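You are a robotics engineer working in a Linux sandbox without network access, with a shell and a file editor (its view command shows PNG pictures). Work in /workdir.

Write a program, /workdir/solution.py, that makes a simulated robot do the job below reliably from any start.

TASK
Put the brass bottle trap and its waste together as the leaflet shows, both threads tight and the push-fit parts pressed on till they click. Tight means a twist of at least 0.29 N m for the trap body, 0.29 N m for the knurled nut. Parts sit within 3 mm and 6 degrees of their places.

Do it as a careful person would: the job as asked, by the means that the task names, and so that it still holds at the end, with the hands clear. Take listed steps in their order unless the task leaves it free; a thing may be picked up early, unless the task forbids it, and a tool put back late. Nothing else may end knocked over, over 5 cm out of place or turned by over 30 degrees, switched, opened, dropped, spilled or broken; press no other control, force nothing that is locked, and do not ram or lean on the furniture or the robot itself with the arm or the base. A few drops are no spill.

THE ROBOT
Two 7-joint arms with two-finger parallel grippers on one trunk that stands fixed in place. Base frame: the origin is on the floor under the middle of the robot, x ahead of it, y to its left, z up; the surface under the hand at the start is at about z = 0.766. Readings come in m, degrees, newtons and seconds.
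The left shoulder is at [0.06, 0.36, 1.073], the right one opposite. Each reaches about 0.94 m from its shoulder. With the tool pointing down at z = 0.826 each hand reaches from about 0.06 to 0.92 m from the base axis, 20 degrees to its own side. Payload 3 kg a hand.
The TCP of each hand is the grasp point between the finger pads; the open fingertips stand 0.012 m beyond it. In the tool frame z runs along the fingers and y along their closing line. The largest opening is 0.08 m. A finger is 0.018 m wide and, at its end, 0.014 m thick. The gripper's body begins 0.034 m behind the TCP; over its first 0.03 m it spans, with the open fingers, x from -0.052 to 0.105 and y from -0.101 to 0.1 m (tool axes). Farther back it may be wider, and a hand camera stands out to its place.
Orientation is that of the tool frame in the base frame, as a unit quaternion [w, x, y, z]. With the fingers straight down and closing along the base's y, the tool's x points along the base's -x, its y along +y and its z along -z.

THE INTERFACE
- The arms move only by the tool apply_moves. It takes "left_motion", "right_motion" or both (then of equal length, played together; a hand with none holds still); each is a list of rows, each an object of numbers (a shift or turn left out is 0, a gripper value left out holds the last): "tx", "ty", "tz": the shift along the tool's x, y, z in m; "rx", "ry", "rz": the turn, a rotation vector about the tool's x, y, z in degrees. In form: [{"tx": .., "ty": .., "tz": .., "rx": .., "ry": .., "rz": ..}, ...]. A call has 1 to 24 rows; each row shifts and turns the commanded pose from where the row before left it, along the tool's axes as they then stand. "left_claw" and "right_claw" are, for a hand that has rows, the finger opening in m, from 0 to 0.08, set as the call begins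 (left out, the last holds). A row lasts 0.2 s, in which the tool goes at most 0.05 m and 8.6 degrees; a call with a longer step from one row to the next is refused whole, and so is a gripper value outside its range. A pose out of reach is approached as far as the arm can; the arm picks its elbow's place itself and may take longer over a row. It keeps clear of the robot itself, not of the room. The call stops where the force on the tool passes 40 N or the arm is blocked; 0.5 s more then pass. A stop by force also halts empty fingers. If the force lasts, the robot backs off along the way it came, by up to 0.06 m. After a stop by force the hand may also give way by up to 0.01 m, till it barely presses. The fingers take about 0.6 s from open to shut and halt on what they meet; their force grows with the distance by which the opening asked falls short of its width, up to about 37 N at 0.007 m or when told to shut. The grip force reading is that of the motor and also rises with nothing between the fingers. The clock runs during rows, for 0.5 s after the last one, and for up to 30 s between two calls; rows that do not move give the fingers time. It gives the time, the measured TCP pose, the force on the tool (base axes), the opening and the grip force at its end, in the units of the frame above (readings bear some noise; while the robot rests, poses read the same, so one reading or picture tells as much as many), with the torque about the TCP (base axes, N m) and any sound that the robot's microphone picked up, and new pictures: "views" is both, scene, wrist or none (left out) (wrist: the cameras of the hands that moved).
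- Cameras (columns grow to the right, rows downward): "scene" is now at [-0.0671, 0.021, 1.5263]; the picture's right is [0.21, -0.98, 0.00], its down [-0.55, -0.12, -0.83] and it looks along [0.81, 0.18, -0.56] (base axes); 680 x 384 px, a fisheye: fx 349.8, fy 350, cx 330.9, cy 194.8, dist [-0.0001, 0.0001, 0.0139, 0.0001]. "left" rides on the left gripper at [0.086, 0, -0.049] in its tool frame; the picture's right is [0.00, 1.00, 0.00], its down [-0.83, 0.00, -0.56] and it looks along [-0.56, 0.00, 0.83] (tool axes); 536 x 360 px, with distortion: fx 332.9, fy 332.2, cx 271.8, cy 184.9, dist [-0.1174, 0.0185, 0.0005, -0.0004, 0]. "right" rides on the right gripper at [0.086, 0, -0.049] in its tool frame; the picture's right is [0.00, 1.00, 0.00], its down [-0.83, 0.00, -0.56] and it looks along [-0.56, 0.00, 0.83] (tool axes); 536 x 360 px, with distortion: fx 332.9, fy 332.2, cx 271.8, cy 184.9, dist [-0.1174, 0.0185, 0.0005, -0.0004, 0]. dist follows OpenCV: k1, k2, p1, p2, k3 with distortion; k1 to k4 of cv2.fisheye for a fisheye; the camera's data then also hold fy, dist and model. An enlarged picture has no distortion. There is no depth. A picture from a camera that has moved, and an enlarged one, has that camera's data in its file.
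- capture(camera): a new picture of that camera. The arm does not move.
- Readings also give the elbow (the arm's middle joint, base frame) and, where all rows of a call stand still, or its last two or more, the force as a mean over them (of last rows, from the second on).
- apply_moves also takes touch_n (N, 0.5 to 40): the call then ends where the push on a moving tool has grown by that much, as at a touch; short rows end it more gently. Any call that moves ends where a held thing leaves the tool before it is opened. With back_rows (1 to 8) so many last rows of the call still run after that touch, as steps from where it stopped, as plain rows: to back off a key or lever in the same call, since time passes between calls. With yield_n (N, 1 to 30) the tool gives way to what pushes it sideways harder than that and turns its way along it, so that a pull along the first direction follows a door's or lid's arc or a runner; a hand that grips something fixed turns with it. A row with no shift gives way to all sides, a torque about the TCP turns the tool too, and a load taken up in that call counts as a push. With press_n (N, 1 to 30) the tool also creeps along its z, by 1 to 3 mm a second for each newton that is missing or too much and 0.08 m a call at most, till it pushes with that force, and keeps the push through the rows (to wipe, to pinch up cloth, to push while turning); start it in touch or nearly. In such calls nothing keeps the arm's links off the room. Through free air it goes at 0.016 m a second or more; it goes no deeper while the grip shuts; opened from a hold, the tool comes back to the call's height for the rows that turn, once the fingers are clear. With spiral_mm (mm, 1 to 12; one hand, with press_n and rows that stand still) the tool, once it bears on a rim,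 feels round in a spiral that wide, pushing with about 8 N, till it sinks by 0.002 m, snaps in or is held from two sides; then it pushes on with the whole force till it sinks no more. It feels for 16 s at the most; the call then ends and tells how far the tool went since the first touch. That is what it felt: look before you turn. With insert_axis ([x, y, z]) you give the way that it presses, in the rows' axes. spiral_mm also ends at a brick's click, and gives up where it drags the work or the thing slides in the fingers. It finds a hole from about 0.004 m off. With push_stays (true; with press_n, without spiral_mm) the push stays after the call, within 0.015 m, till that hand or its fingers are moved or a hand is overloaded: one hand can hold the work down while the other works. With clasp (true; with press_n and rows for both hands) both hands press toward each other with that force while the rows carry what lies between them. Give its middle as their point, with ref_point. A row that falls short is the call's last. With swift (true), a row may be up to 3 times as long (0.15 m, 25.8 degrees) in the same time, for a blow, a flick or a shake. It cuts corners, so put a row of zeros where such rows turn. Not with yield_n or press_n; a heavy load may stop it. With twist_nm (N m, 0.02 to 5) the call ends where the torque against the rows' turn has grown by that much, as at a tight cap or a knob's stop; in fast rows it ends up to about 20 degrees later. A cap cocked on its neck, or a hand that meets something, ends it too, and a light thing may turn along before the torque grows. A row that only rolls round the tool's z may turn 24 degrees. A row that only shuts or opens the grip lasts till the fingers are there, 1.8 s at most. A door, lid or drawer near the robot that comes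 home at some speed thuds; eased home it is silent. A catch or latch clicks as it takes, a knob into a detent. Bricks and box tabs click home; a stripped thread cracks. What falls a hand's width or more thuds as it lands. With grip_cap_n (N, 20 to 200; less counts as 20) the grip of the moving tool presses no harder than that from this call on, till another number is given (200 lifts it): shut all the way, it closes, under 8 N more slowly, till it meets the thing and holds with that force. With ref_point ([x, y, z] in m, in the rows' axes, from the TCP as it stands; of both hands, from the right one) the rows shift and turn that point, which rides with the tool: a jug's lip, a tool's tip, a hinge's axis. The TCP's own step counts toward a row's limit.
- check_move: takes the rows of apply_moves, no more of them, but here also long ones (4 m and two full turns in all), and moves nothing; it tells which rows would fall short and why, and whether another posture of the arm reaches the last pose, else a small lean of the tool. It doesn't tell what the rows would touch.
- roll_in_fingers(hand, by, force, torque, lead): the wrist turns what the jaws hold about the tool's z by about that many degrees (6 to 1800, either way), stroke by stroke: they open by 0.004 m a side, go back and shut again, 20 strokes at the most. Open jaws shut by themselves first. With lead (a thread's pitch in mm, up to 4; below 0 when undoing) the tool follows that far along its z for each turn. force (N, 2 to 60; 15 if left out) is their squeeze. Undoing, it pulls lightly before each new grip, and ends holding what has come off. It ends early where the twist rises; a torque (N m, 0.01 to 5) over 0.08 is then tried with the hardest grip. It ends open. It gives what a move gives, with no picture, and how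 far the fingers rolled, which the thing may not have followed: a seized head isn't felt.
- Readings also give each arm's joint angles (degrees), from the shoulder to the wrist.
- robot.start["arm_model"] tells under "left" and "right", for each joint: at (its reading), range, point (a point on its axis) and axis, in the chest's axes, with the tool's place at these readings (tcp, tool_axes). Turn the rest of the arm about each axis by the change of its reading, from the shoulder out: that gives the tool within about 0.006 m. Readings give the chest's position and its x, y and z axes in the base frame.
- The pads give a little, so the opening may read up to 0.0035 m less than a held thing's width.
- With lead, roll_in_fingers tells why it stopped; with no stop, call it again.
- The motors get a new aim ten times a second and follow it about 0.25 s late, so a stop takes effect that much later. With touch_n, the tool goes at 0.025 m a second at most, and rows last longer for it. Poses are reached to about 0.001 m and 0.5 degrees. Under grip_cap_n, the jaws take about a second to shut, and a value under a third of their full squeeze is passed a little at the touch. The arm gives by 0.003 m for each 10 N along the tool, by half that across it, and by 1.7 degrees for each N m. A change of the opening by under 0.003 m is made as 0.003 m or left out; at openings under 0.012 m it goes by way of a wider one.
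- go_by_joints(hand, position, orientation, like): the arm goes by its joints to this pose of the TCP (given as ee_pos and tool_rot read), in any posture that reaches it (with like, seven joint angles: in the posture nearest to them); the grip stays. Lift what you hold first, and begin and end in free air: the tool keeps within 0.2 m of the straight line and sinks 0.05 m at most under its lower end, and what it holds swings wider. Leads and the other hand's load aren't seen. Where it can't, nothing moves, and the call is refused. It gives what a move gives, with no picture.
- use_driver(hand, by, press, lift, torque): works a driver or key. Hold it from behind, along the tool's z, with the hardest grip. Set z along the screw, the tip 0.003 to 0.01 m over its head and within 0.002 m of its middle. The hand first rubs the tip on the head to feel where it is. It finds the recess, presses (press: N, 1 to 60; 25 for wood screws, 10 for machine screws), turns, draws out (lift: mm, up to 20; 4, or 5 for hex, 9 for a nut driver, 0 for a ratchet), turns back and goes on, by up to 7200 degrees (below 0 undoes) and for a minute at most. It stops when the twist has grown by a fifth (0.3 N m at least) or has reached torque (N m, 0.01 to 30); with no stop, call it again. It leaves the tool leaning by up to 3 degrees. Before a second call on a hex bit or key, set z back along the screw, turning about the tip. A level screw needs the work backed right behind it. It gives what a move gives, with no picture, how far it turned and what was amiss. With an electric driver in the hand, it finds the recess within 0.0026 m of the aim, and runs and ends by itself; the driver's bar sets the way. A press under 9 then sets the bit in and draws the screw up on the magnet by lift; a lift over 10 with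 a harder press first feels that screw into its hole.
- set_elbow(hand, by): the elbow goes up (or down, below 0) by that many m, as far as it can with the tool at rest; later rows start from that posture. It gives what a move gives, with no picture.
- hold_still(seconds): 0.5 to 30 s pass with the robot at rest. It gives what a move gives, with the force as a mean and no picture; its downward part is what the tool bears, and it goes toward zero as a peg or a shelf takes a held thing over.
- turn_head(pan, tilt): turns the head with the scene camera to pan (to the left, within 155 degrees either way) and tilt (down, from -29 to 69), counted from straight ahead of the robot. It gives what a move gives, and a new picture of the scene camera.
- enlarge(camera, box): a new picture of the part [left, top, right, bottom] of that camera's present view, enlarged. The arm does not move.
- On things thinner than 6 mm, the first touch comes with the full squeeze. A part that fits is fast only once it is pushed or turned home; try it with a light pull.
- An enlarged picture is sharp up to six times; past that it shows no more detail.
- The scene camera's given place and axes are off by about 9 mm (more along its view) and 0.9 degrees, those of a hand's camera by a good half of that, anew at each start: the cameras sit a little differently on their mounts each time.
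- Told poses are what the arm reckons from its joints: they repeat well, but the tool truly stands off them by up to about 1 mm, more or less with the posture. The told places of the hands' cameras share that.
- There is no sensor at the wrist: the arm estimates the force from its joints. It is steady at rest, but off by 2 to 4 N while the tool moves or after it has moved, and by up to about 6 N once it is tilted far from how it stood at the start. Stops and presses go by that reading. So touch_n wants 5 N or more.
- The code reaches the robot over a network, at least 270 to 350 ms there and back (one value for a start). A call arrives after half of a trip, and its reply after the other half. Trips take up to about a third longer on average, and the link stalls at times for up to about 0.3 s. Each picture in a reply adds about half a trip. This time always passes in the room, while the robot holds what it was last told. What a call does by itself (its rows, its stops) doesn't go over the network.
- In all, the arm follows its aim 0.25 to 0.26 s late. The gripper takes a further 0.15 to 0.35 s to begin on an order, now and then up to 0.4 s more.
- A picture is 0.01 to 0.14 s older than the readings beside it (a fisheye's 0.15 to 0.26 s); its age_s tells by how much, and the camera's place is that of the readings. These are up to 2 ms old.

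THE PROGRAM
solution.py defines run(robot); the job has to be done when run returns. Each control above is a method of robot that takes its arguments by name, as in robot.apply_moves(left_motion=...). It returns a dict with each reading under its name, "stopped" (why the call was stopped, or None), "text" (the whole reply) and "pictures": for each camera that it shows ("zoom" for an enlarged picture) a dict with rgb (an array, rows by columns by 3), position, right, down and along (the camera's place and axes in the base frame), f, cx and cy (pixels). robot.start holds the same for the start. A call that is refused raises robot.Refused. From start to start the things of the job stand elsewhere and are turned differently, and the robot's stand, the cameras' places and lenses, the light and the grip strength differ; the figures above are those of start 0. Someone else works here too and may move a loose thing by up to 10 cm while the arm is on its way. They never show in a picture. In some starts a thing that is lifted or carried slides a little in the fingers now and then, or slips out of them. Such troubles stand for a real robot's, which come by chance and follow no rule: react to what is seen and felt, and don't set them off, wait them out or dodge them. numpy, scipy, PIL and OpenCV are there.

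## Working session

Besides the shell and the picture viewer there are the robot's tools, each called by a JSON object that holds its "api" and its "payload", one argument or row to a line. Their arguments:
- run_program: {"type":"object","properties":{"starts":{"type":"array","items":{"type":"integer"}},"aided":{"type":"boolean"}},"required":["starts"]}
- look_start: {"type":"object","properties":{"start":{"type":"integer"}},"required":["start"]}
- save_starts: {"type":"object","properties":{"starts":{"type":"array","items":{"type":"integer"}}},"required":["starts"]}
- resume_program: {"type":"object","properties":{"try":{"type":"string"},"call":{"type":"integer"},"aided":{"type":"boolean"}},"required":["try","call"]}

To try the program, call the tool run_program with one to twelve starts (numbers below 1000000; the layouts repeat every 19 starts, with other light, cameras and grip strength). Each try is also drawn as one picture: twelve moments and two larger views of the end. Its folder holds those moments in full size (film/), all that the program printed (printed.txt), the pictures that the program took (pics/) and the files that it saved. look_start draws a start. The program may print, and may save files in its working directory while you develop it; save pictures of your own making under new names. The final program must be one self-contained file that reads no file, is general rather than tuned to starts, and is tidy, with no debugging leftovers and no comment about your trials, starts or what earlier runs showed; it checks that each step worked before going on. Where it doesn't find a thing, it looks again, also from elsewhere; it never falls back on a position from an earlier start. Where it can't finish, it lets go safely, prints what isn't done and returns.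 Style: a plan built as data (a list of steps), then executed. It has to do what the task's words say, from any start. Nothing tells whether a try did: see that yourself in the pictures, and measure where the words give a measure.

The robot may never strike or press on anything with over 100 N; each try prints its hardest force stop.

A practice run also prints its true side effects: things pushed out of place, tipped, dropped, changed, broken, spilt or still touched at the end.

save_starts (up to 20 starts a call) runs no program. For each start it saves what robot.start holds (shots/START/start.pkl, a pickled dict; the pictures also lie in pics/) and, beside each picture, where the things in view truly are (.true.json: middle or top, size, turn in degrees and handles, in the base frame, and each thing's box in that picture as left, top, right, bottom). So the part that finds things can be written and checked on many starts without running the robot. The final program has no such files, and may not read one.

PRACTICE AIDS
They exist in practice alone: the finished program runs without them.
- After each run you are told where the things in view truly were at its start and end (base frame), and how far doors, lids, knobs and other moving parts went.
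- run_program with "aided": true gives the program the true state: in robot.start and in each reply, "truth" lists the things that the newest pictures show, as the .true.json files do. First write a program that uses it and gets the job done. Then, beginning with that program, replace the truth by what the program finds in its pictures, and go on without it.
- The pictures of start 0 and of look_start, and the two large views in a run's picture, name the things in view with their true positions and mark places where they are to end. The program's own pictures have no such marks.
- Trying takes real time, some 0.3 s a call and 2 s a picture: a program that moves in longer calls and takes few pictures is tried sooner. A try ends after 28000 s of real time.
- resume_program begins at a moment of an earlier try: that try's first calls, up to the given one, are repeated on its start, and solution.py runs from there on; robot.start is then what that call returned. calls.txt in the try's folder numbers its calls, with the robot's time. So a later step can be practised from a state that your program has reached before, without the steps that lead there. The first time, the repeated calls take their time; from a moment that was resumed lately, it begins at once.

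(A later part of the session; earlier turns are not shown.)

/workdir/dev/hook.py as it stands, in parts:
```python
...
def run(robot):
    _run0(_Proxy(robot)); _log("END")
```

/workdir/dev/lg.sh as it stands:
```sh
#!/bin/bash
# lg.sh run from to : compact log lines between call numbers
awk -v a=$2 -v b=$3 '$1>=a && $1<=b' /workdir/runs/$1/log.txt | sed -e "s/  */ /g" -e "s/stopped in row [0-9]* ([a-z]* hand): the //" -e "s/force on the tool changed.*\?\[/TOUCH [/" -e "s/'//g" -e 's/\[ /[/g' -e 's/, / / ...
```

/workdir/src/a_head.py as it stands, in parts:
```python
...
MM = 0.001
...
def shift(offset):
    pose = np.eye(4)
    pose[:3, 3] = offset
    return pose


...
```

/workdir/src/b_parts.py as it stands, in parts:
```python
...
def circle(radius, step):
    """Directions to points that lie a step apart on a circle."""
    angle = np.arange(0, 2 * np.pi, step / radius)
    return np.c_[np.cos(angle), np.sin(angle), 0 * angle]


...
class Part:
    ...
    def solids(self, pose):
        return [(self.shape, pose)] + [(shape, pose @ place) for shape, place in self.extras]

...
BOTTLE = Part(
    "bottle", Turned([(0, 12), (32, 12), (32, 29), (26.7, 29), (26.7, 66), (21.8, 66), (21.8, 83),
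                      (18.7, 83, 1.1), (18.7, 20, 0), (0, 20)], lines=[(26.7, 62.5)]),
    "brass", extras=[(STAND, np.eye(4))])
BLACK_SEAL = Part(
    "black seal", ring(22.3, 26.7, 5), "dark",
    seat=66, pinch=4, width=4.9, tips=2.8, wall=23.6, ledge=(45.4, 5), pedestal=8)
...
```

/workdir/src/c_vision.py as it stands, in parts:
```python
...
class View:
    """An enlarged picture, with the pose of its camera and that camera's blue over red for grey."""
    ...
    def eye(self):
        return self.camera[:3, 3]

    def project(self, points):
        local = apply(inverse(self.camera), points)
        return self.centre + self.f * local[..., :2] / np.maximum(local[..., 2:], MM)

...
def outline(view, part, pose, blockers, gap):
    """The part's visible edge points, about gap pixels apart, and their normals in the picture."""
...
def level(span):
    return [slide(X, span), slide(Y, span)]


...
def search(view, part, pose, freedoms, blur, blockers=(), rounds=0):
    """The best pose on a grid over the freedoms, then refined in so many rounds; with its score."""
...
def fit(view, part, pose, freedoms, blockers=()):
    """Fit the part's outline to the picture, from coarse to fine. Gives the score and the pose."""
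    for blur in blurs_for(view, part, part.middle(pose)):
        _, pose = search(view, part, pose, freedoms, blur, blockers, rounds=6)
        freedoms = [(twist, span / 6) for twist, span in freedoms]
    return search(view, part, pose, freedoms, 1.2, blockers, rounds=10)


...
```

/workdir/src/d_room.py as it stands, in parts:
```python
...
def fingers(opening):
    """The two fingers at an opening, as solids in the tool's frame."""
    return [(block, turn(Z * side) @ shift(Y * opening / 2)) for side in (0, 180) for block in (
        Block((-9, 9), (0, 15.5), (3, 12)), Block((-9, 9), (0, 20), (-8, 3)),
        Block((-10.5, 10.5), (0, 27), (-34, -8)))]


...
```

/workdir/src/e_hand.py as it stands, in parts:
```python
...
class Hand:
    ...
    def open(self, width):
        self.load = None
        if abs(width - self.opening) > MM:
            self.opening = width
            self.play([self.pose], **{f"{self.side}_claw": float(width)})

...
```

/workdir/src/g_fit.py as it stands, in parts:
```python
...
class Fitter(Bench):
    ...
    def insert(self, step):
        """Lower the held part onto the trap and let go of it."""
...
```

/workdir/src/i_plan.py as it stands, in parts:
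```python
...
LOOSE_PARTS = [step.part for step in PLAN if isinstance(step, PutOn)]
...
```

```bash
cd /workdir; cat runs/017_start0/printed.txt | cut -c1-200; dev/lg.sh 017_start0 12 125 215 | cut -c1-215 | grep -v SURVEY | sed -e 's/ M \[[^]]*\]//' -e 's/ q \[[^]]*\]//'
```

```text
Trying to put the black seal on the bottle: it does not go down to its seat
Trying to put the black seal on the bottle: it slipped out of the fingers
Trying to put the black seal on the bottle: it does not go down to its seat
Trying to put the black seal on the bottle: it slipped out of the fingers
Trying to put the black seal on the bottle: there is no way to grip it
Not done: put the black seal on the bottle; put the trap body on the bottle; screw the trap body tight; put the inlet tube on the trap body; put the blue washer on the inlet tube; put the knurled nut 
 12 39 CAL right 0.57 0.61 0.62 0.60 kit [583.51 125.02 763. ] 0.48 [-5.25 -5.3 13.93] [0.74 0.1 -0. ] TRUE [0.583 0.125 0.816] yaw -90.0 tilt 0 z [0.775 0.858]
 12 39 CAL right 0.57 0.59 0.60 0.59 kit [583.59 124.72 763. ] 0.57 [-5.58 -5.53 14.2 ] [0.75 0.13 0.18] TRUE [0.583 0.125 0.816] yaw -90.0 tilt 0 z [0.775 0.858]
 13 48 go_by r 0 [329.6 -429.8 1079.9] y-0.2 l0.3 F [1.5 1.6 0.9] w80.1 
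 14 51 go_by l 0 [533.9 124. 977.6] y0.6 l0.1 F [1.1 -0.1 0.0] w80.1 
 16 55 go_by l 0 [594.3 126.5 928. ] y-59.5 l0.1 F [0.6 -3.6 1.4] w80.1 
 18 60 go_by l 0 [593.9 126.9 927.8] y60.6 l0.1 F [1.0 -0.8 0.5] w80.1 
 20 63 go_by l 0 [594.5 127.5 882.9] y0.5 l0.4 F [1.4 -0.7 0.2] w80.1 
 21 63 CAL left 0.57 0.58 0.60 0.59 kit [584. 125.82 763. ] -0.14 [-0.24 -7.25 6.76] [0.41 -0.35 -0.45] TRUE [0.583 0.125 0.816] yaw -90.0 tilt 0 z [0.775 0.858]
 21 63 CAL left 0.58 0.57 0.59 0.58 kit [584.07 125.91 763. ] 0.47 [-0.88 -7.94 6.77] [0.25 -0.14 -0.38] TRUE [0.583 0.125 0.816] yaw -90.0 tilt 0 z [0.775 0.858]
 22 68 go_by l 0 [584. 125.8 878. ] y0.6 l0.3 F [2.9 -0.9 0.4] w80.1 
 23 70 apply l 1 {_claw: 0.03} [584.2 125.9 878.2] y0.6 l0.3 F [2.9 -0.8 0.2] w29.6 
 24 72 apply l 23 {touch_n: 6} [584. 126. 870.3] y0.6 l0.3 F [1.9 -1.8 1.4] w29.6 force on the tool changed by as much 
 25 74 apply l 19 {touch_n: 6} [584.1 125.9 870.3] y0.6 l0.3 F [2.4 -1.9 1.0] w29.6 force on the tool changed by as much 
 26 75 apply l 1 [584. 126.1 877.9] y0.6 l0.3 F [0.5 -0.5 -1.6] w29.6 
 26 75 TOUCH lift 11.9
 26 75 ===== 2 find the parts cpu 31
 27 76 apply l 1 [583.5 126.1 907.6] y0.6 l0.3 F [1.3 -1.5 -0.7] w29.6 
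 28 79 go_by l 0 [329.8 429.9 1080.6] y0.0 l0.0 F [2.9 0.3 -1.7] w29.6 
 33 81 ===== 3 put the black seal on the bottle cpu 178
 34 116 go_by l 0 [513.2 243. 877.5] y-39.8 l0.2 F [1.0 1.8 -0.1] w29.6 
 35 117 apply l 1 {_claw: 0.0189} [513.2 243.4 877.6] y-39.8 l0.1 F [1.2 1.8 -0.3] w18.5 
 36 117 EXAMINE black seal 0.77 0.79 mid [529.03 261. 785.4 ] lean 0.0 head 0.0 foot 782.9 TRUE [0.528 0.26 0.785] yaw -90.0 tilt 0 z [0.783 0.788]
 37 120 apply l 2 [513.5 243.2 824.2] y-39.8 l0.1 F [0.7 -0.1 0.6] w18.5 
 38 120 EXAMINE black seal 0.72 0.75 mid [530.26 260.41 785.4 ] lean 0.0 head 0.0 foot 782.9 TRUE [0.528 0.26 0.785] yaw -90.0 tilt 0 z [0.783 0.788]
 39 122 apply l 1 [514.4 242.3 824.1] y-39.8 l0.1 F [0.8 0.6 -0.4] w18.5 
 40 124 apply l 7 {touch_n: 7} [515. 242.5 798.2] y-39.8 l0.1 F [-0.5 -2.0 2.2] w18.5 
 41 127 apply l 1 {grip_cap_n: 20 _claw: 0.0} [514. 241.5 798.4] y-39.8 l0.2 F [-0.5 -1.3 1.3] w4.9 
 42 128 apply l 3 [515. 242.8 827.5] y-39.8 l0.3 F [-0.5 -1.0 -1.4] w4.8 
 43 132 apply l 1 [515. 242.8 857.9] y-39.8 l0.2 F [0.3 -0.9 -1.5] w4.8 
 44 134 go_by l 0 [568.8 108.7 907.7] y-39.7 l0.1 F [-0.7 -0.7 -2.5] w4.8 
 45 134 LOCATE bottle 0.55 kit [583.81 125.97 774.9 ] moved [-0.26 0.07] fine [-0.03 0.01] TRUE [0.583 0.125 0.816] yaw -90.0 tilt 0 z [0.775 0.858]
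 45 134 LINEUP black seal 0.68 0.54 0.71 in-hand change [2.43 0.71 0.01] foot [2.43 0.72 0.01] [0.1 0.1 -0.01] mid [586.31 127.54 895.36] lean 0.1 head 0.3 foot 892.9 TRUE [0.584 0.127 0.895] yaw -93.0 tilt 1 z [0.8
 46 138 apply l 3 [566.2 106.7 875.5] y-39.7 l0.1 F [0.8 1.7 0.1] w4.8 
 47 141 apply l 8 {touch_n: 6} [566.7 106.9 870.2] y-39.8 l0.1 F [-0.7 -1.6 3.9] w4.9 
 48 143 apply l 1 {_claw: 0.0139} [566.7 106.9 870.3] y-39.7 l0.1 F [-0.3 -0.3 0.0] w13.9 
 49 144 apply l 3 [566.5 107.7 928.9] y-39.7 l0.1 F [-0.5 0.2 -1.2] w13.9 
 50 144 LOCATE bottle 0.59 kit [583.42 126.51 774.9 ] moved [-0.39 0.53] fine [-0.08 0.02] TRUE [0.583 0.125 0.816] yaw -90.0 tilt 0 z [0.775 0.858]
 50 144 INSPECT black seal 0.70 0.70 0.70 0.70 mid [583.51 126.46 846.84] lean 0.0 head 0.5 foot 844.3 height 69.4 TRUE [0.584 0.125 0.843] yaw -92.0 tilt 0 z [0.841 0.846]
 51 152 go_by l 0 [583.7 126.6 907.1] y-89.5 l0.3 F [0.1 -1.3 0.3] w13.9 
 52 154 apply l 1 {_claw: 0.0454} [583.6 126.6 907.2] y-89.4 l0.3 F [-0.7 -1.2 0.0] w45.9 
 53 154 LOCATE bottle 0.57 kit [584.04 126.12 774.9 ] moved [0.62 -0.39] fine [0. 0.04] TRUE [0.583 0.125 0.816] yaw -90.0 tilt 0 z [0.775 0.858]
 54 156 apply l 3 [584.2 126. 867.4] y-89.4 l0.3 F [0.6 -1.0 1.3] w45.9 
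 55 160 apply l 23 {touch_n: 12} [583.8 126.4 858.3] y-89.4 l0.3 F [0.4 0.3 1.9] w45.9 force on the tool changed by as muc 
 56 161 apply l 1 [584.2 126.3 866.9] y-89.4 l0.3 F [2.8 -1.2 -1.4] w45.9 
 57 163 apply l 2 [584.4 126.5 926.9] y-89.4 l0.3 F [0.7 -2.4 -2.0] w45.9 
 57 163 PRESSED black seal
 58 163 LOCATE bottle 0.60 kit [583.66 126.49 774.9 ] moved [-0.38 0.37] fine [-0.06 0.02] TRUE [0.583 0.125 0.816] yaw -90.0 tilt 0 z [0.775 0.858]
 58 163 INSPECT black seal 0.68 0.70 0.69 0.70 mid [584.86 126.67 845.48] lean 0.0 head 0.5 foot 843.0 height 68.1 TRUE [0.584 0.125 0.843] yaw -92.0 tilt 0 z [0.841 0.846]
 59 171 go_by l 0 [583.4 126.7 905.7] y0.5 l0.2 F [1.4 -1.3 2.3] w45.9 
 60 171 LOCATE bottle 0.60 kit [584.06 125.84 774.9 ] moved [0.4 -0.65] fine [-0.1 0. ] TRUE [0.583 0.125 0.816] yaw -90.0 tilt 0 z [0.775 0.858]
 61 174 apply l 3 [584.4 126.1 866.2] y0.3 l0.2 F [-0.8 -1.1 1.1] w45.9 
 62 178 apply l 22 {touch_n: 12} [584. 125.9 858.3] y0.5 l0.2 F [-0.8 -1.7 2.8] w45.9 force on the tool changed by as muc 
 63 179 apply l 1 [584. 125.8 865. ] y0.3 l0.2 F [-0.8 -0.1 -0.9] w45.9 
 64 180 apply l 2 [583.7 125.9 926. ] y0.3 l0.1 F [2.0 -2.4 -1.3] w45.9 
 64 180 PRESSED black seal
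 65 180 LOCATE bottle 0.61 kit [583.77 125.94 774.9 ] moved [-0.29 0.1 ] fine [-0.12 -0.02] TRUE [0.583 0.125 0.816] yaw -90.0 tilt 0 z [0.775 0.858]
 65 180 INSPECT black seal 0.73 0.75 0.73 0.74 mid [584.44 125.64 845.44] lean 0.0 head 0.5 foot 842.9 height 68.0 TRUE [0.584 0.125 0.843] yaw -92.0 tilt 0 z [0.841 0.846]
 66 188 go_by l 0 [583.6 126.2 905.3] y-89.5 l0.1 F [1.2 0.5 0.4] w45.9 
 67 188 LOCATE bottle 0.55 kit [584.26 125.99 774.9 ] moved [0.49 0.05] fine [0.16 0.15] TRUE [0.583 0.125 0.816] yaw -90.0 tilt 0 z [0.775 0.858]
 68 191 apply l 3 [583.9 125.9 865.8] y-89.4 l0.1 F [0.7 -0.9 3.4] w45.9 
 69 195 apply l 22 {touch_n: 12} [584.1 126.1 858.2] y-89.4 l0.1 F [-1.3 0.0 1.1] w45.9 force on the tool changed by as muc 
 70 196 apply l 1 [584.1 125.9 865.8] y-89.4 l0.1 F [0.5 -0.3 -0.7] w45.9 
 71 197 apply l 2 [584.5 126.6 925.6] y-89.4 l0.2 F [0.6 -1.3 -1.2] w45.9 
 71 197 PRESSED black seal
 72 197 LOCATE bottle 0.58 kit [583.82 126.37 774.9 ] moved [-0.44 0.39] fine [0.03 0.1 ] TRUE [0.583 0.125 0.816] yaw -90.0 tilt 0 z [0.775 0.858]
 72 197 INSPECT black seal 0.67 0.69 0.70 0.67 mid [584.76 126.17 846.25] lean 0.0 head 0.5 foot 843.8 height 68.9 TRUE [0.584 0.125 0.843] yaw -92.0 tilt 0 z [0.841 0.846]
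 73 209 go_by l 0 [584.9 102.4 938.1] y0.3 l0.2 F [-2.0 -1.0 -0.6] w45.9 
 74 212 apply l 1 {_claw: 0.0189} [584.9 102.4 938.2] y0.2 l0.2 F [-2.1 -0.8 -0.7] w17.9 
 75 212 EXAMINE black seal 0.73 0.71 mid [583.76 125.62 846.25] lean 0.0 head 0.5 foot 843.8 TRUE [0.584 0.125 0.843] yaw -92.0 tilt 0 z [0.841 0.846]
 76 214 apply l 2 [583.2 101.8 884.7] y0.2 l0.2 F [1.2 0.6 0.5] w17.9 
 77 214 EXAMINE black seal 0.70 0.69 mid [584. 125.48 846.25] lean 0.0 head 0.5 foot 843.8 TRUE [0.584 0.125 0.843] yaw -92.0 tilt 0 z [0.841 0.846]
 78 217 apply l 1 [584.5 102.2 884.7] y0.2 l0.2 F [0.8 0.2 -0.7] w17.9 
 79 219 apply l 7 {touch_n: 7} [584.3 102. 858.6] y0.2 l0.2 F [0.6 -2.3 0.7] w17.9 
 80 221 apply l 1 {grip_cap_n: 20 _claw: 0.0} [584. 105.8 858.1] y0.9 l0.4 F [-0.9 7.1 0.9] w4.8 
 81 223 apply l 3 [584.2 101.6 888.6] y0.5 l0.1 F [-0.3 -1.2 -0.4] w0.0 held thing left the tool; the comman 
 82 223 LOCATE bottle 0.49 kit [589.53 129.3 774.9 ] moved [5.71 2.92] fine [-0.15 -0.06] TRUE [0.583 0.124 0.82] yaw -90.0 tilt 4 z [0.775 0.865]
 82 223 INSPECT black seal 0.54 0.55 0.61 0.56 mid [585.62 127.13 850.6 ] lean 12.7 head 0.8 foot 848.2 height 73.3 TRUE [0.583 0.125 0.847] yaw -91.0 tilt 4 z [0.843 0.851]
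 83 223 LOCATE bottle 0.48 kit [589.71 129.32 774.9 ] moved [0.17 0.02] fine [0.06 -0.03] TRUE [0.583 0.124 0.82] yaw -90.0 tilt 4 z [0.775 0.865]
 83 223 INSPECT black seal 0.52 0.60 0.59 0.59 mid [585.49 126.94 850.73] lean 13.3 head 1.4 foot 848.3 height 73.4 TRUE [0.583 0.125 0.847] yaw -91.0 tilt 4 z [0.843 0.851]
 84 235 go_by l 0 [589.8 129.6 917. ] y-79.6 l0.1 F [1.0 -2.6 0.6] w0.0 
 85 236 apply l 1 {_claw: 0.0454} [589.7 129.6 916.8] y-79.4 l0.1 F [1.0 -2.6 0.7] w45.2 
 86 236 LOCATE bottle 0.55 kit [583.74 124.98 774.9 ] moved [-5.97 -4.34] fine [-0.1 -0.26] TRUE [0.583 0.124 0.82] yaw -90.0 tilt 4 z [0.775 0.865]
 87 239 apply l 3 [583.5 125. 877. ] y-79.4 l0.1 F [3.1 -0.1 0.9] w45.2 
 88 244 apply l 24 {touch_n: 12} [583.7 124.9 862.5] y-79.4 l0.2 F [2.1 0.1 1.1] w45.2 force on the tool changed by as muc 
 89 245 apply l 1 [583.4 125.2 876.7] y-79.4 l0.1 F [2.1 -0.6 -1.3] w45.2 
 90 246 apply l 2 [583.9 125.5 936.4] y-79.4 l0.1 F [0.4 1.1 0.9] w45.2 
 90 246 PRESSED black seal
 91 246 LOCATE bottle 0.52 kit [584.15 124.37 774.9 ] moved [0.42 -0.61] fine [-0.03 -0.05] TRUE [0.583 0.124 0.82] yaw -90.0 tilt 4 z [0.775 0.865]
 91 246 INSPECT black seal 0.68 0.71 0.72 0.72 mid [583.59 127.44 850.61] lean 0.0 head 1.4 foot 848.1 height 73.2 TRUE [0.583 0.125 0.847] yaw -91.0 tilt 4 z [0.843 0.851]
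 92 255 go_by l 0 [583.6 124. 910.8] y0.6 l0.1 F [-0.3 0.3 0.5] w45.2 
 93 255 LOCATE bottle 0.49 kit [587.93 126.58 774.9 ] moved [3.77 2.21] fine [0.09 0.03] TRUE [0.583 0.124 0.82] yaw -90.0 tilt 4 z [0.775 0.865]
 94 258 apply l 3 [588.1 126.8 870.6] y0.5 l0.1 F [0.4 -0.7 1.3] w45.2 
 95 261 apply l 24 {touch_n: 12} [588.6 126.1 863.3] y0.5 l0.2 F [1.1 -0.2 3.2] w45.2 force on the tool changed by as muc 
 96 262 apply l 1 [587.7 126.8 870.6] y0.5 l0.1 F [1.8 -2.8 -0.1] w45.2 
 97 264 apply l 2 [587.7 126.5 930. ] y0.5 l0.1 F [1.4 -2.5 -0.9] w45.2 
 97 264 PRESSED black seal
 98 264 LOCATE bottle 0.48 kit [586.63 126.14 774.9 ] moved [-1.3 -0.44] fine [-0.04 -0.19] TRUE [0.583 0.124 0.82] yaw -90.0 tilt 4 z [0.775 0.865]
 98 264 INSPECT black seal 0.63 0.70 0.69 0.70 mid [584.24 126.2 849.59] lean 8.6 head 1.3 foot 847.1 height 72.2 TRUE [0.583 0.125 0.847] yaw -91.0 tilt 4 z [0.843 0.851]
 99 272 go_by l 0 [586.8 126.3 913.7] y-79.4 l0.1 F [1.5 -1.9 1.2] w45.2 
 100 272 LOCATE bottle 0.52 kit [584.54 124.8 774.9 ] moved [-2.08 -1.34] fine [-0.49 0.94] TRUE [0.583 0.124 0.82] yaw -90.0 tilt 4 z [0.775 0.865]
 101 275 apply l 3 [584.4 124.8 874.1] y-79.4 l0.0 F [0.7 -0.1 0.3] w45.2 
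 102 280 apply l 24 {touch_n: 12} [584.4 124.5 862.5] y-79.4 l0.3 F [2.4 0.3 2.5] w45.4 force on the tool changed by as muc 
 103 281 apply l 1 [583.8 124.8 873.5] y-79.4 l0.2 F [0.5 -0.9 -2.2] w45.2 
 104 282 apply l 2 [584.1 124.6 933.5] y-79.4 l0.3 F [0.5 -0.8 1.1] w45.2 
 104 282 PRESSED black seal
 105 282 LOCATE bottle 0.54 kit [583.36 125.4 774.9 ] moved [-1.18 0.6 ] fine [-0.02 -0.04] TRUE [0.583 0.124 0.82] yaw -90.0 tilt 4 z [0.775 0.865]
 105 282 INSPECT black seal 0.69 0.72 0.72 0.72 mid [583.67 127.59 850.62] lean 0.0 head 1.3 foot 848.1 height 73.2 TRUE [0.583 0.125 0.847] yaw -91.0 tilt 4 z [0.843 0.851]
 106 290 go_by l 0 [560. 122.8 942.3] y-78.9 l0.2 F [0.4 -0.6 1.6] w45.2 
 107 292 apply l 1 {_claw: 0.0189} [560.2 122.6 942.6] y-79.0 l0.2 F [0.0 -1.1 1.7] w20.2 
 108 292 EXAMINE black seal 0.66 0.67 mid [583.35 127.78 850.62] lean 0.0 head 1.3 foot 848.1 TRUE [0.583 0.125 0.847] yaw -91.0 tilt 4 z [0.843 0.851]
 109 294 apply l 2 [560.3 122.8 889.4] y-78.9 l0.2 F [-0.5 -1.3 -0.1] w20.2 
 110 294 EXAMINE black seal 0.64 0.64 mid [583.22 127.99 850.62] lean 0.0 head 1.3 foot 848.1 TRUE [0.583 0.125 0.847] yaw -91.0 tilt 4 z [0.843 0.851]
 111 296 apply l 1 [560.6 123.1 889. ] y-79.0 l0.2 F [-0.6 -1.4 -0.3] w20.2 
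 112 299 apply l 7 {touch_n: 7} [560.4 123.2 862.8] y-78.9 l0.2 F [0.6 -2.1 2.4] w20.2 
 113 301 apply l 1 {grip_cap_n: 20 _claw: 0.0} [563.4 123.2 863.4] y-78.8 l0.4 F [8.1 -3.4 2.8] w5.3 
 114 303 apply l 3 [559.7 123.8 892.6] y-78.8 l0.2 F [1.9 -2.5 -0.4] w0.2 held thing left the tool; the comman 
 115 303 LOCATE bottle 0.34 kit [583.36 125.4 774.9 ] moved [0. 0.] fine [3.19 1.22] TRUE [0.58 0.121 0.823] yaw -94.0 tilt 0 z [0.782 0.865]
 115 303 INSPECT black seal 0.51 0.59 0.59 0.60 None TRUE [0.58 0.121 0.85] yaw -94.0 tilt 0 z [0.848 0.853]
 116 310 go_by l 0 [329.8 430.3 1080.1] y0.1 l0.1 F [0.8 -1.6 0.7] w0.2 
 122 337 go_by l 0 [633.4 45.4 1054.1] y60.3 l0.2 F [2.3 -0.8 -0.2] w0.2 
 124 343 go_by l 0 [632.4 225.8 1054.4] y-70.0 l0.2 F [1.8 -2.7 0.2] w0.2 
```

```bash
cd /workdir; grep -c heard runs/017_start*/log.txt; grep heard runs/017_start*/log.txt | cut -c1-60,200-400 | head; grep -n -E "=====|SURVEY|TWIST|INSPECT|TROUBLE|TOUCH" runs/017_start1/log.txt | awk 'NR<30 || NR>60' | cut -c1-200 | tail -50; cat runs/017_start1/printed.txt | cut -c1-200
```

```text
runs/017_start0/log.txt:0
runs/017_start1/log.txt:0
runs/017_start2/log.txt:0
runs/017_start9/log.txt:0
1:   0     0 ===== 0 find the bottle cpu 1
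4:   4     6 ===== 1 measure the bottle's place cpu 20
23:  26    75 TOUCH lift 11.9
24:  26    75 ===== 2 find the parts cpu 33
27:  33    81 SURVEY black seal mid [530.95 211.87 785.4 ] lean 0.0 head 0.0 foot 782.9
28:  33    81 SURVEY trap body mid [690.03 240.19 807.9 ] lean 0.0 head -93.0 foot 774.9
29:  33    81 SURVEY inlet tube mid [763.7  183.97 829.9 ] lean 0.0 head 0.0 foot 774.9
30:  33    81 SURVEY blue washer mid [608.92 221.38 786.4 ] lean 0.0 head 0.0 foot 782.9
31:  33    81 SURVEY knurled nut mid [ 617.56 -114.17  784.4 ] lean 0.0 head 0.0 foot 774.9
32:  33    81 SURVEY waste body mid [529.73 -48.37 799.9 ] lean 0.0 head 0.0 foot 774.9
33:  33    81 SURVEY white seal mid [ 528.66 -137.78  785.9 ] lean 0.0 head 0.0 foot 782.9
34:  33    81 SURVEY flange mid [ 526.82 -227.39  783.9 ] lean 0.0 head 0.0 foot 774.9
35:  33    81 SURVEY hair catcher mid [431.43 102.59 777.06] lean 108.0 head -3.7 foot 782.6
36:  33    81 SURVEY dome mid [ 616.02 -204.28  783.4 ] lean 0.0 head 0.0 foot 774.9
37:  33    81 ===== 3 put the black seal on the bottle cpu 173
57:  51   144 INSPECT black seal 0.66 0.66 0.65 0.67 mid [580.75  75.64 845.41] lean 0.0 head -9.4 foot 842.9 height 68.0 TRUE [0.583, 0.075, 0.843] yaw -96.0 tilt 0 z [0.841, 0.846]
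67:  59   161 INSPECT black seal 0.67 0.71 0.68 0.71 mid [581.95  75.55 844.94] lean 0.0 head -9.4 foot 842.4 height 67.5 TRUE [0.583, 0.075, 0.843] yaw -96.0 tilt 0 z [0.841, 0.846]
68:  59   161 ===== 4 put the trap body on the bottle cpu 190
88:  77   208 INSPECT trap body 0.63 0.64 0.64 0.63 mid [583.35  75.14 883.41] lean 0.0 head -78.9 foot 850.4 height 75.5 TRUE [0.586, 0.06, 0.885] yaw -78.0 tilt 0 z [0.852, 0.918]
89:  77   208 ===== 5 screw the trap body tight cpu 212
121: 108   288 let_go_and_weigh TROUBLE the left hand was stopped: stopped in row 1 (left hand): the force on the tool passed its limit at 40 N (the readings are from after the stop); the commanded po
131: 117   313 TWIST -0.10 turned 1095.9
137: 122   320 TWIST -0.17 turned 1096.6
143: 127   329 TWIST 0.01 turned 1102.2
149: 132   336 TWIST -0.21 turned 1103.1
155: 137   343 TWIST -0.10 turned 1104.1
162: 143   360 TWIST -0.12 turned 1169.3
168: 148   367 TWIST -0.07 turned 1171.6
174: 153   376 TWIST -0.07 turned 1188.7
Trying to screw the trap body tight: the left hand was stopped: stopped in row 1 (left hand): the force on the tool passed its limit at 40 N (the readings are from after the stop); the commanded pose 
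Trying to put the inlet tube on the trap body: there is no way to grip it
Trying to put the inlet tube on the trap body: there is no way to grip it
Trying to put the inlet tube on the trap body: there is no way to grip it
Trying to put the inlet tube on the trap body: there is no way to grip it
Trying to put the inlet tube on the trap body: there is no way to grip it
Not done: put the inlet tube on the trap body; put the blue washer on the inlet tube; put the knurled nut on the inlet tube; screw the knurled nut tight; put the waste body on the inlet tube till it c
```

```bash
cd /workdir; python3 dev/mont.py 1500 runs/017_start0/v0036_examine.jpg runs/017_start0/v0038_examine.jpg runs/017_start0/v0045_lineup.jpg runs/017_start0/v0050_inspect.jpg; cat dev/mont.py; ls runs/017_start0/pics | head -30
```

```text
import sys,cv2,numpy as np
W=int(sys.argv[1]);ims=[cv2.imread(f) for f in sys.argv[2:]];cols=max(1,2040//W);out=[]
H=max(int(i.shape[0]*W/max(i.shape[1],i.shape[0])) for i in ims)
for i in ims:
    k=W/max(i.shape[:2]);i=cv2.resize(i,None,fx=k,fy=k,interpolation=cv2.INTER_AREA)[:H,:W];c=np.zeros((H,W,3),np.uint8);c[:i.shape[0],:i.shape[1]]=i;out.append(c)
cols=min(cols,len(out))
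while len(out)%cols: out.append(0*out[0])
cv2.imwrite('/workdir/pics/s.png',np.vstack([np.hstack(out[i:i+cols]) for i in range(0,len(out),cols)]))
000_left.json
000_left.png
000_right.json
000_right.png
000_scene.json
000_scene.png
004_scene.json
004_scene.png
005_zoom.json
005_zoom.png
008_zoom.json
008_zoom.png
010_zoom.json
010_zoom.png
013_zoom.json
013_zoom.png
015_zoom.json
015_zoom.png
019_zoom.json
019_zoom.png
022_zoom.json
022_zoom.png
024_zoom.json
024_zoom.png
027_zoom.json
027_zoom.png
038_scene.json
038_scene.png
039_zoom.json
039_zoom.png
```

View /workdir/pics/s.png

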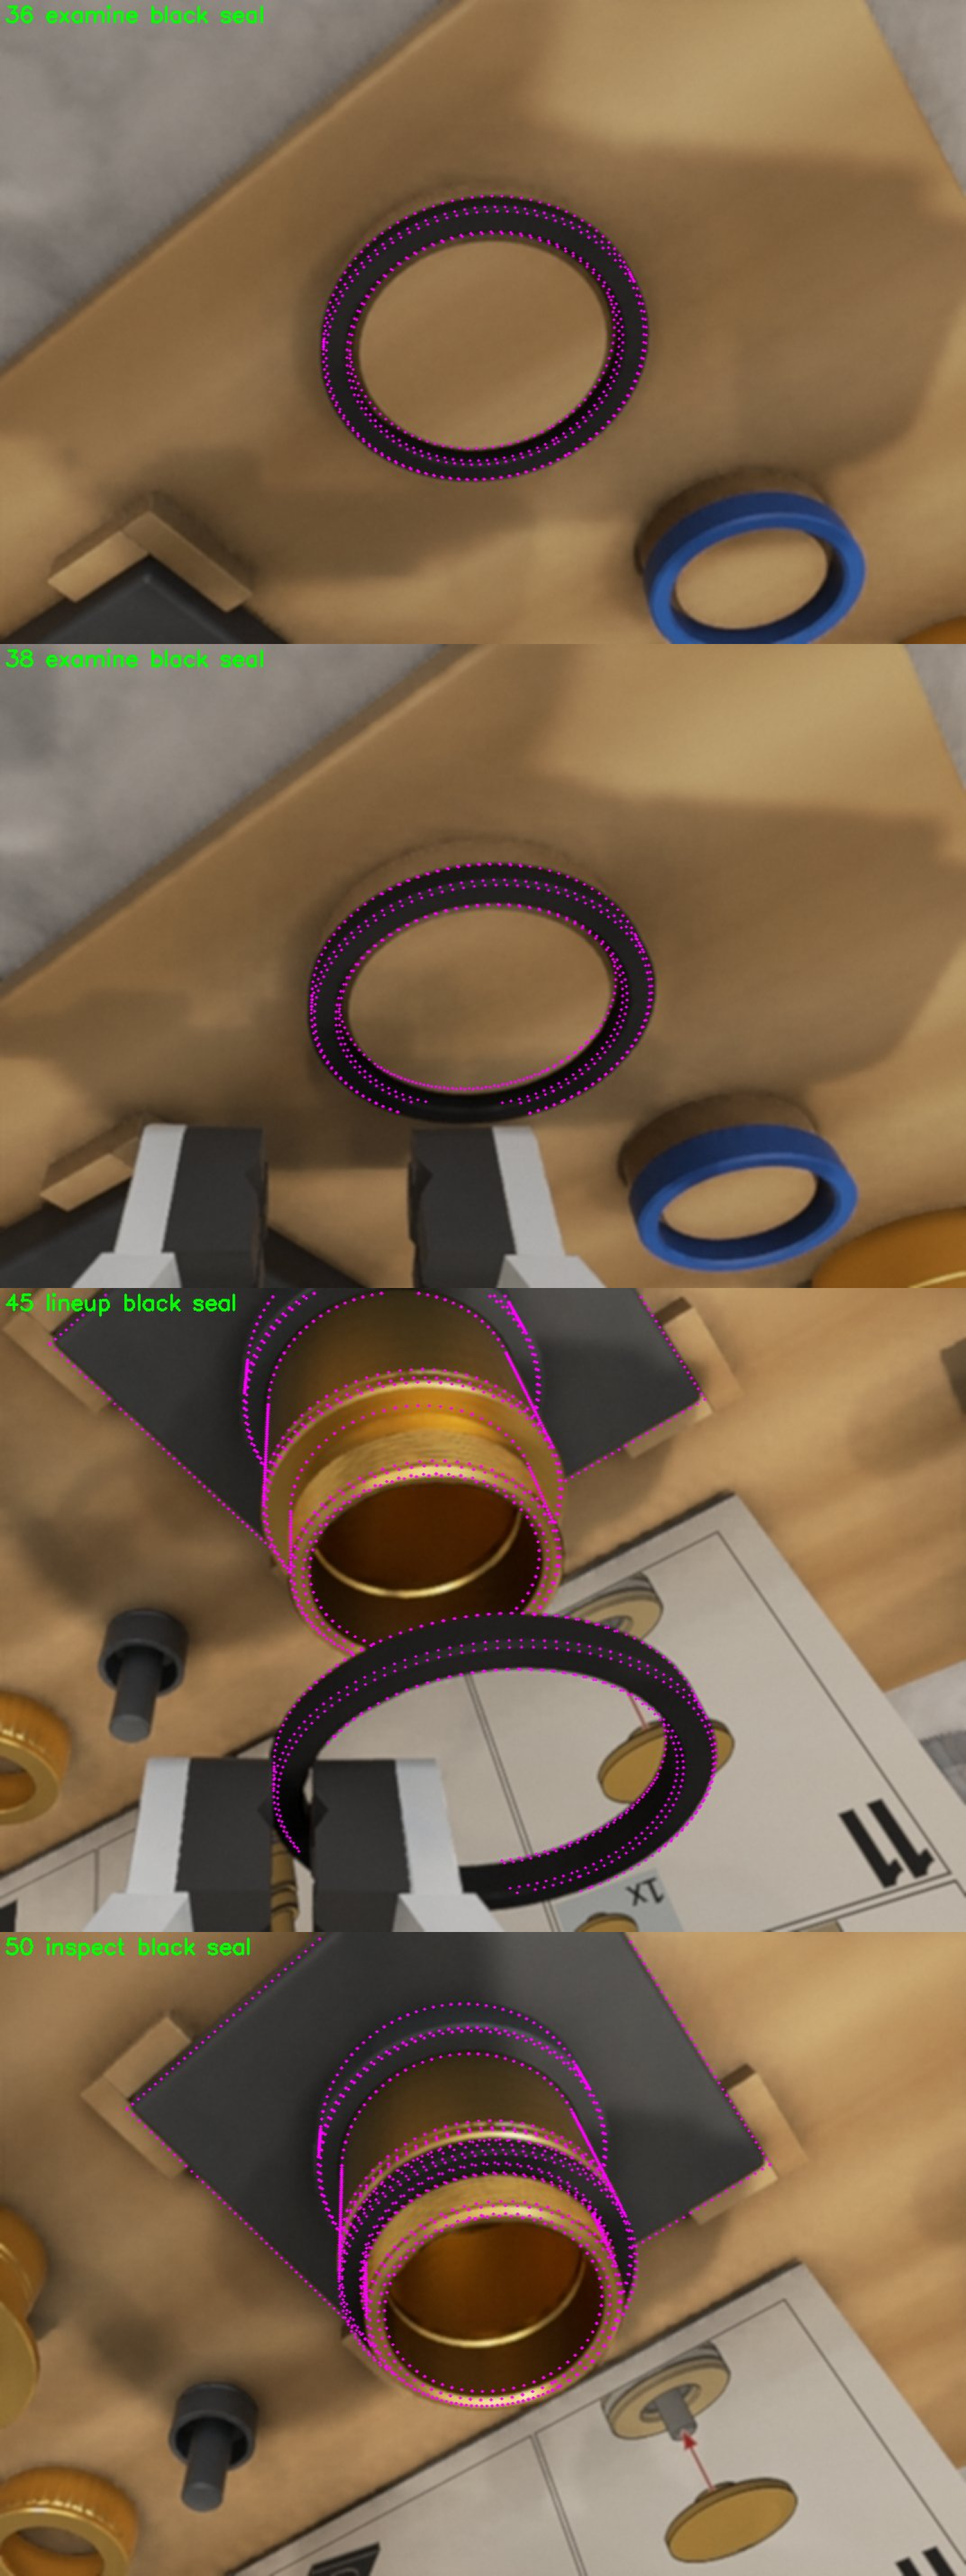

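```bash
cd /workdir; cat > dev/kk.py <<'E'
"""load kept views with the current source"""
import sys,pickle,glob,numpy as np,cv2,types
src=''.join(open(f).read() for f in sorted(glob.glob('/workdir/src/[a-i]_*.py')))
S=types.ModuleType('S');sys.modules['S']=S;exec(compile(src,'S','exec'),S.__dict__)
globals().update({k:v for k,v in S.__dict__.items() if not k.startswith('__')})
np.set_printoptions(precision=2,suppress=True,linewidth=200)
PARTS={p.name:p for p in [BOTTLE]+LOOSE_PARTS}
NAMES={"bottle":"trap bottle","flange":"waste flange","dome":"waste dome"}
def load(f):
    d=pickle.load(open(f,'rb'));v=View.__new__(View);v.__dict__.update(d['view']);d['view']=v;return d
def truth(d,part):
    for t in d['truth'] or []:
        if t['name']==NAMES.get(part.name,part.name): return t
def draw(view,items,k=3,crop=None):
    im=cv2.resize(view.rgb,None,fx=k,fy=k,interpolation=cv2.INTER_CUBIC);us=[]
    for (part,T,bl),c in zip(items,[(255,0,255),(0,255,0),(0,255,255)]*3):
        u=view.project(outline(view,part,T,bl,4)[0]);us.append(u)
        for p in u: cv2.circle(im,(int((k*p[0]+(k-1)/2)*8),int((k*p[1]+(k-1)/2)*8)),8,c,-1,cv2.LINE_AA,shift=3)
    if crop is not None:
        lo=np.maximum(us[0].min(0)*k-crop,0).astype(int);hi=(us[0].max(0)*k+crop).astype(int);im=im[lo[1]:hi[1],lo[0]:hi[0]]
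    return im
def show(ims,W=1000):
    for i,im in enumerate(ims): cv2.imwrite('/tmp/_m%d.png'%i,im[...,::-1])
    import subprocess;subprocess.run(['python3','/workdir/dev/mont.py',str(W)]+['/tmp/_m%d.png'%i for i in range(len(ims))])
E
cat > /tmp/t1.py <<'E'
import sys;sys.path.insert(0,'/workdir/dev')
from kk import *
d=load('/workdir/runs/017_start0/k0050_inspect.pkl');v=d['view'];kit=d['after']['kit']
bl=BOTTLE.solids(kit)
for h in np.arange(64,71,.5):
    print(h,'%.3f'%search(v,BLACK_SEAL,kit@shift(Z*h*MM),level(1e-5),1.2,bl)[0], '%.3f'%search(v,BLACK_SEAL,kit@shift(Z*h*MM),level(0.0005),1.2,bl,6)[0])
a=draw(v,[(BLACK_SEAL,kit@shift(Z*66*MM),bl)],4,60)
v2=draw(v,[(BLACK_SEAL,kit@shift(Z*69.4*MM),bl)],4,60)
u=v.project(outline(v,BLACK_SEAL,kit@shift(Z*66*MM),bl,4)[0]);lo=(u.min(0)-15).astype(int);hi=(u.max(0)+15).astype(int)
raw=cv2.resize(v.rgb[lo[1]:hi[1],lo[0]:hi[0]],None,fx=4,fy=4,interpolation=cv2.INTER_CUBIC)
raw2=(255*(raw/255.)**.5).astype(np.uint8)
show([a,v2,raw,raw2],900)
E
python3 /tmp/t1.py
```

```text
64.0 0.521 0.573
64.5 0.538 0.609
65.0 0.554 0.623
65.5 0.583 0.637
66.0 0.596 0.647
66.5 0.609 0.657
67.0 0.621 0.661
67.5 0.646 0.688
68.0 0.659 0.695
68.5 0.667 0.700
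69.0 0.687 0.702
69.5 0.706 0.707
70.0 0.699 0.706
70.5 0.677 0.696
```

View /workdir/pics/s.png

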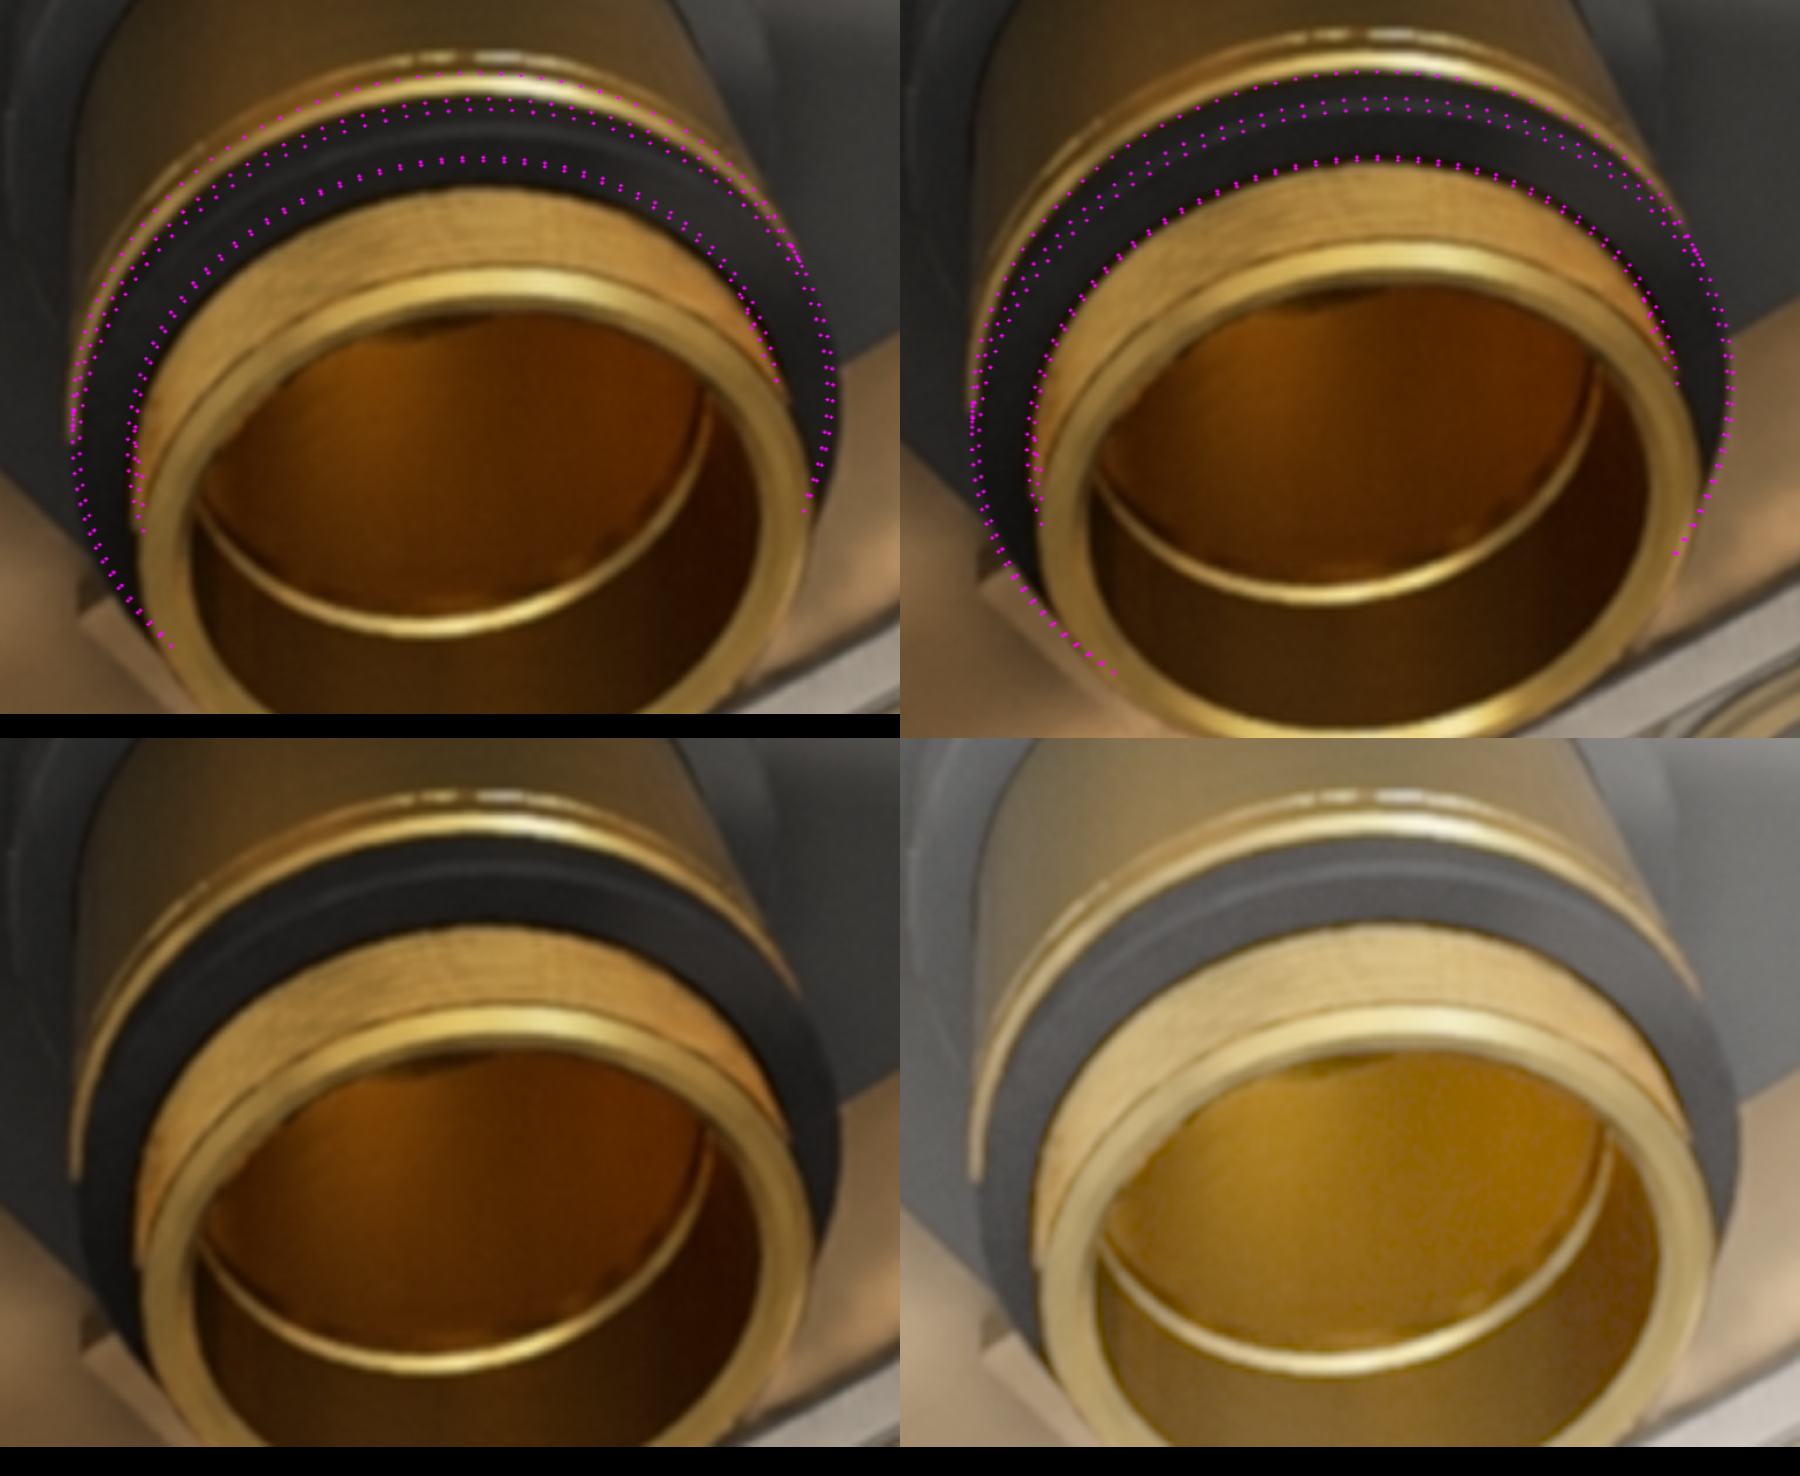

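```bash
cd /workdir; cat > /tmp/t2.py <<'E'
import sys;sys.path.insert(0,'/workdir/dev')
from kk import *
from scipy.optimize import minimize
for run,ks in (('017_start0',(36,38)),('017_start9',(36,38)),('017_start1',None),('017_start2',None)):
    fs=sorted(glob.glob('/workdir/runs/%s/k*_examine.pkl'%run))[:2]
    ds=[load(f) for f in fs];kit=ds[0]['state']['kit'];t=truth(ds[0],BLACK_SEAL)
    for zoff in (-1,0,1,2,3):
        out=[]
        for d in ds:
            T=d['result'].copy();T[:3,:3]=np.eye(3);T[2,3]=kit[2,3]+(8+zoff)*MM
            bl=[(s,d['state']['tool']@p) for s,p in fingers(d['state']['width'])]
            s,T=fit(d['view'],BLACK_SEAL,T,level(.004),bl);out.append((round(s,3),(T[:2,3]*1e3-np.array(t['centre'][:2])*1e3)))
        print(run,'kit',kit[:3,3]*1e3,'zoff',zoff,out)
E
python3 /tmp/t2.py
```

```text
017_start0 kit [584.07 125.91 774.9 ] zoff -1 [(0.752, array([1.64, 0.86])), (0.65, array([3.22, 0.19]))]
017_start0 kit [584.07 125.91 774.9 ] zoff 0 [(0.767, array([1.01, 1.01])), (0.718, array([2.24, 0.39]))]
017_start0 kit [584.07 125.91 774.9 ] zoff 1 [(0.779, array([0.26, 1.57])), (0.745, array([1.53, 0.82]))]
017_start0 kit [584.07 125.91 774.9 ] zoff 2 [(0.783, array([-0.32,  1.76])), (0.753, array([0.33, 1.34]))]
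017_start0 kit [584.07 125.91 774.9 ] zoff 3 [(0.764, array([-0.85,  1.8 ])), (0.734, array([-0.42,  1.71]))]
017_start9 kit [684.13  74.57 775.2 ] zoff -1 [(0.695, array([ 1.98, -0.45])), (0.652, array([ 3.19, -0.38]))]
017_start9 kit [684.13  74.57 775.2 ] zoff 0 [(0.722, array([ 1.4 , -0.47])), (0.716, array([ 2.28, -0.28]))]
017_start9 kit [684.13  74.57 775.2 ] zoff 1 [(0.737, array([ 0.47, -0.23])), (0.741, array([ 1.36, -0.11]))]
017_start9 kit [684.13  74.57 775.2 ] zoff 2 [(0.761, array([-0.11, -0.17])), (0.742, array([0.63, 0.  ]))]
017_start9 kit [684.13  74.57 775.2 ] zoff 3 [(0.757, array([-0.57, -0.1 ])), (0.724, array([-0.43,  0.34]))]
017_start1 kit [581.22  75.54 774.9 ] zoff -1 [(0.744, array([-0.41, -0.24])), (0.699, array([0.09, 0.25]))]
017_start1 kit [581.22  75.54 774.9 ] zoff 0 [(0.76, array([-1.08,  0.1 ])), (0.73, array([-0.88,  0.39]))]
017_start1 kit [581.22  75.54 774.9 ] zoff 1 [(0.77, array([-1.67,  0.5 ])), (0.724, array([-1.61,  0.82]))]
017_start1 kit [581.22  75.54 774.9 ] zoff 2 [(0.771, array([-2.2 ,  0.72])), (0.701, array([-2.53,  1.3 ]))]
017_start1 kit [581.22  75.54 774.9 ] zoff 3 [(0.751, array([-2.58,  0.8 ])), (0.626, array([-3.3 ,  1.59]))]
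017_start2 kit [583.7  125.43 774.  ] zoff -1 [(0.697, array([1.69, 0.54])), (0.596, array([3.23, 0.32]))]
017_start2 kit [583.7  125.43 774.  ] zoff 0 [(0.734, array([1.14, 0.59])), (0.663, array([2.2 , 0.18]))]
017_start2 kit [583.7  125.43 774.  ] zoff 1 [(0.753, array([0.35, 0.91])), (0.715, array([1.27, 0.28]))]
017_start2 kit [583.7  125.43 774.  ] zoff 2 [(0.774, array([-0.24,  0.95])), (0.732, array([0.09, 0.76]))]
017_start2 kit [583.7  125.43 774.  ] zoff 3 [(0.767, array([-0.87,  1.02])), (0.736, array([-0.67,  0.8 ]))]
```

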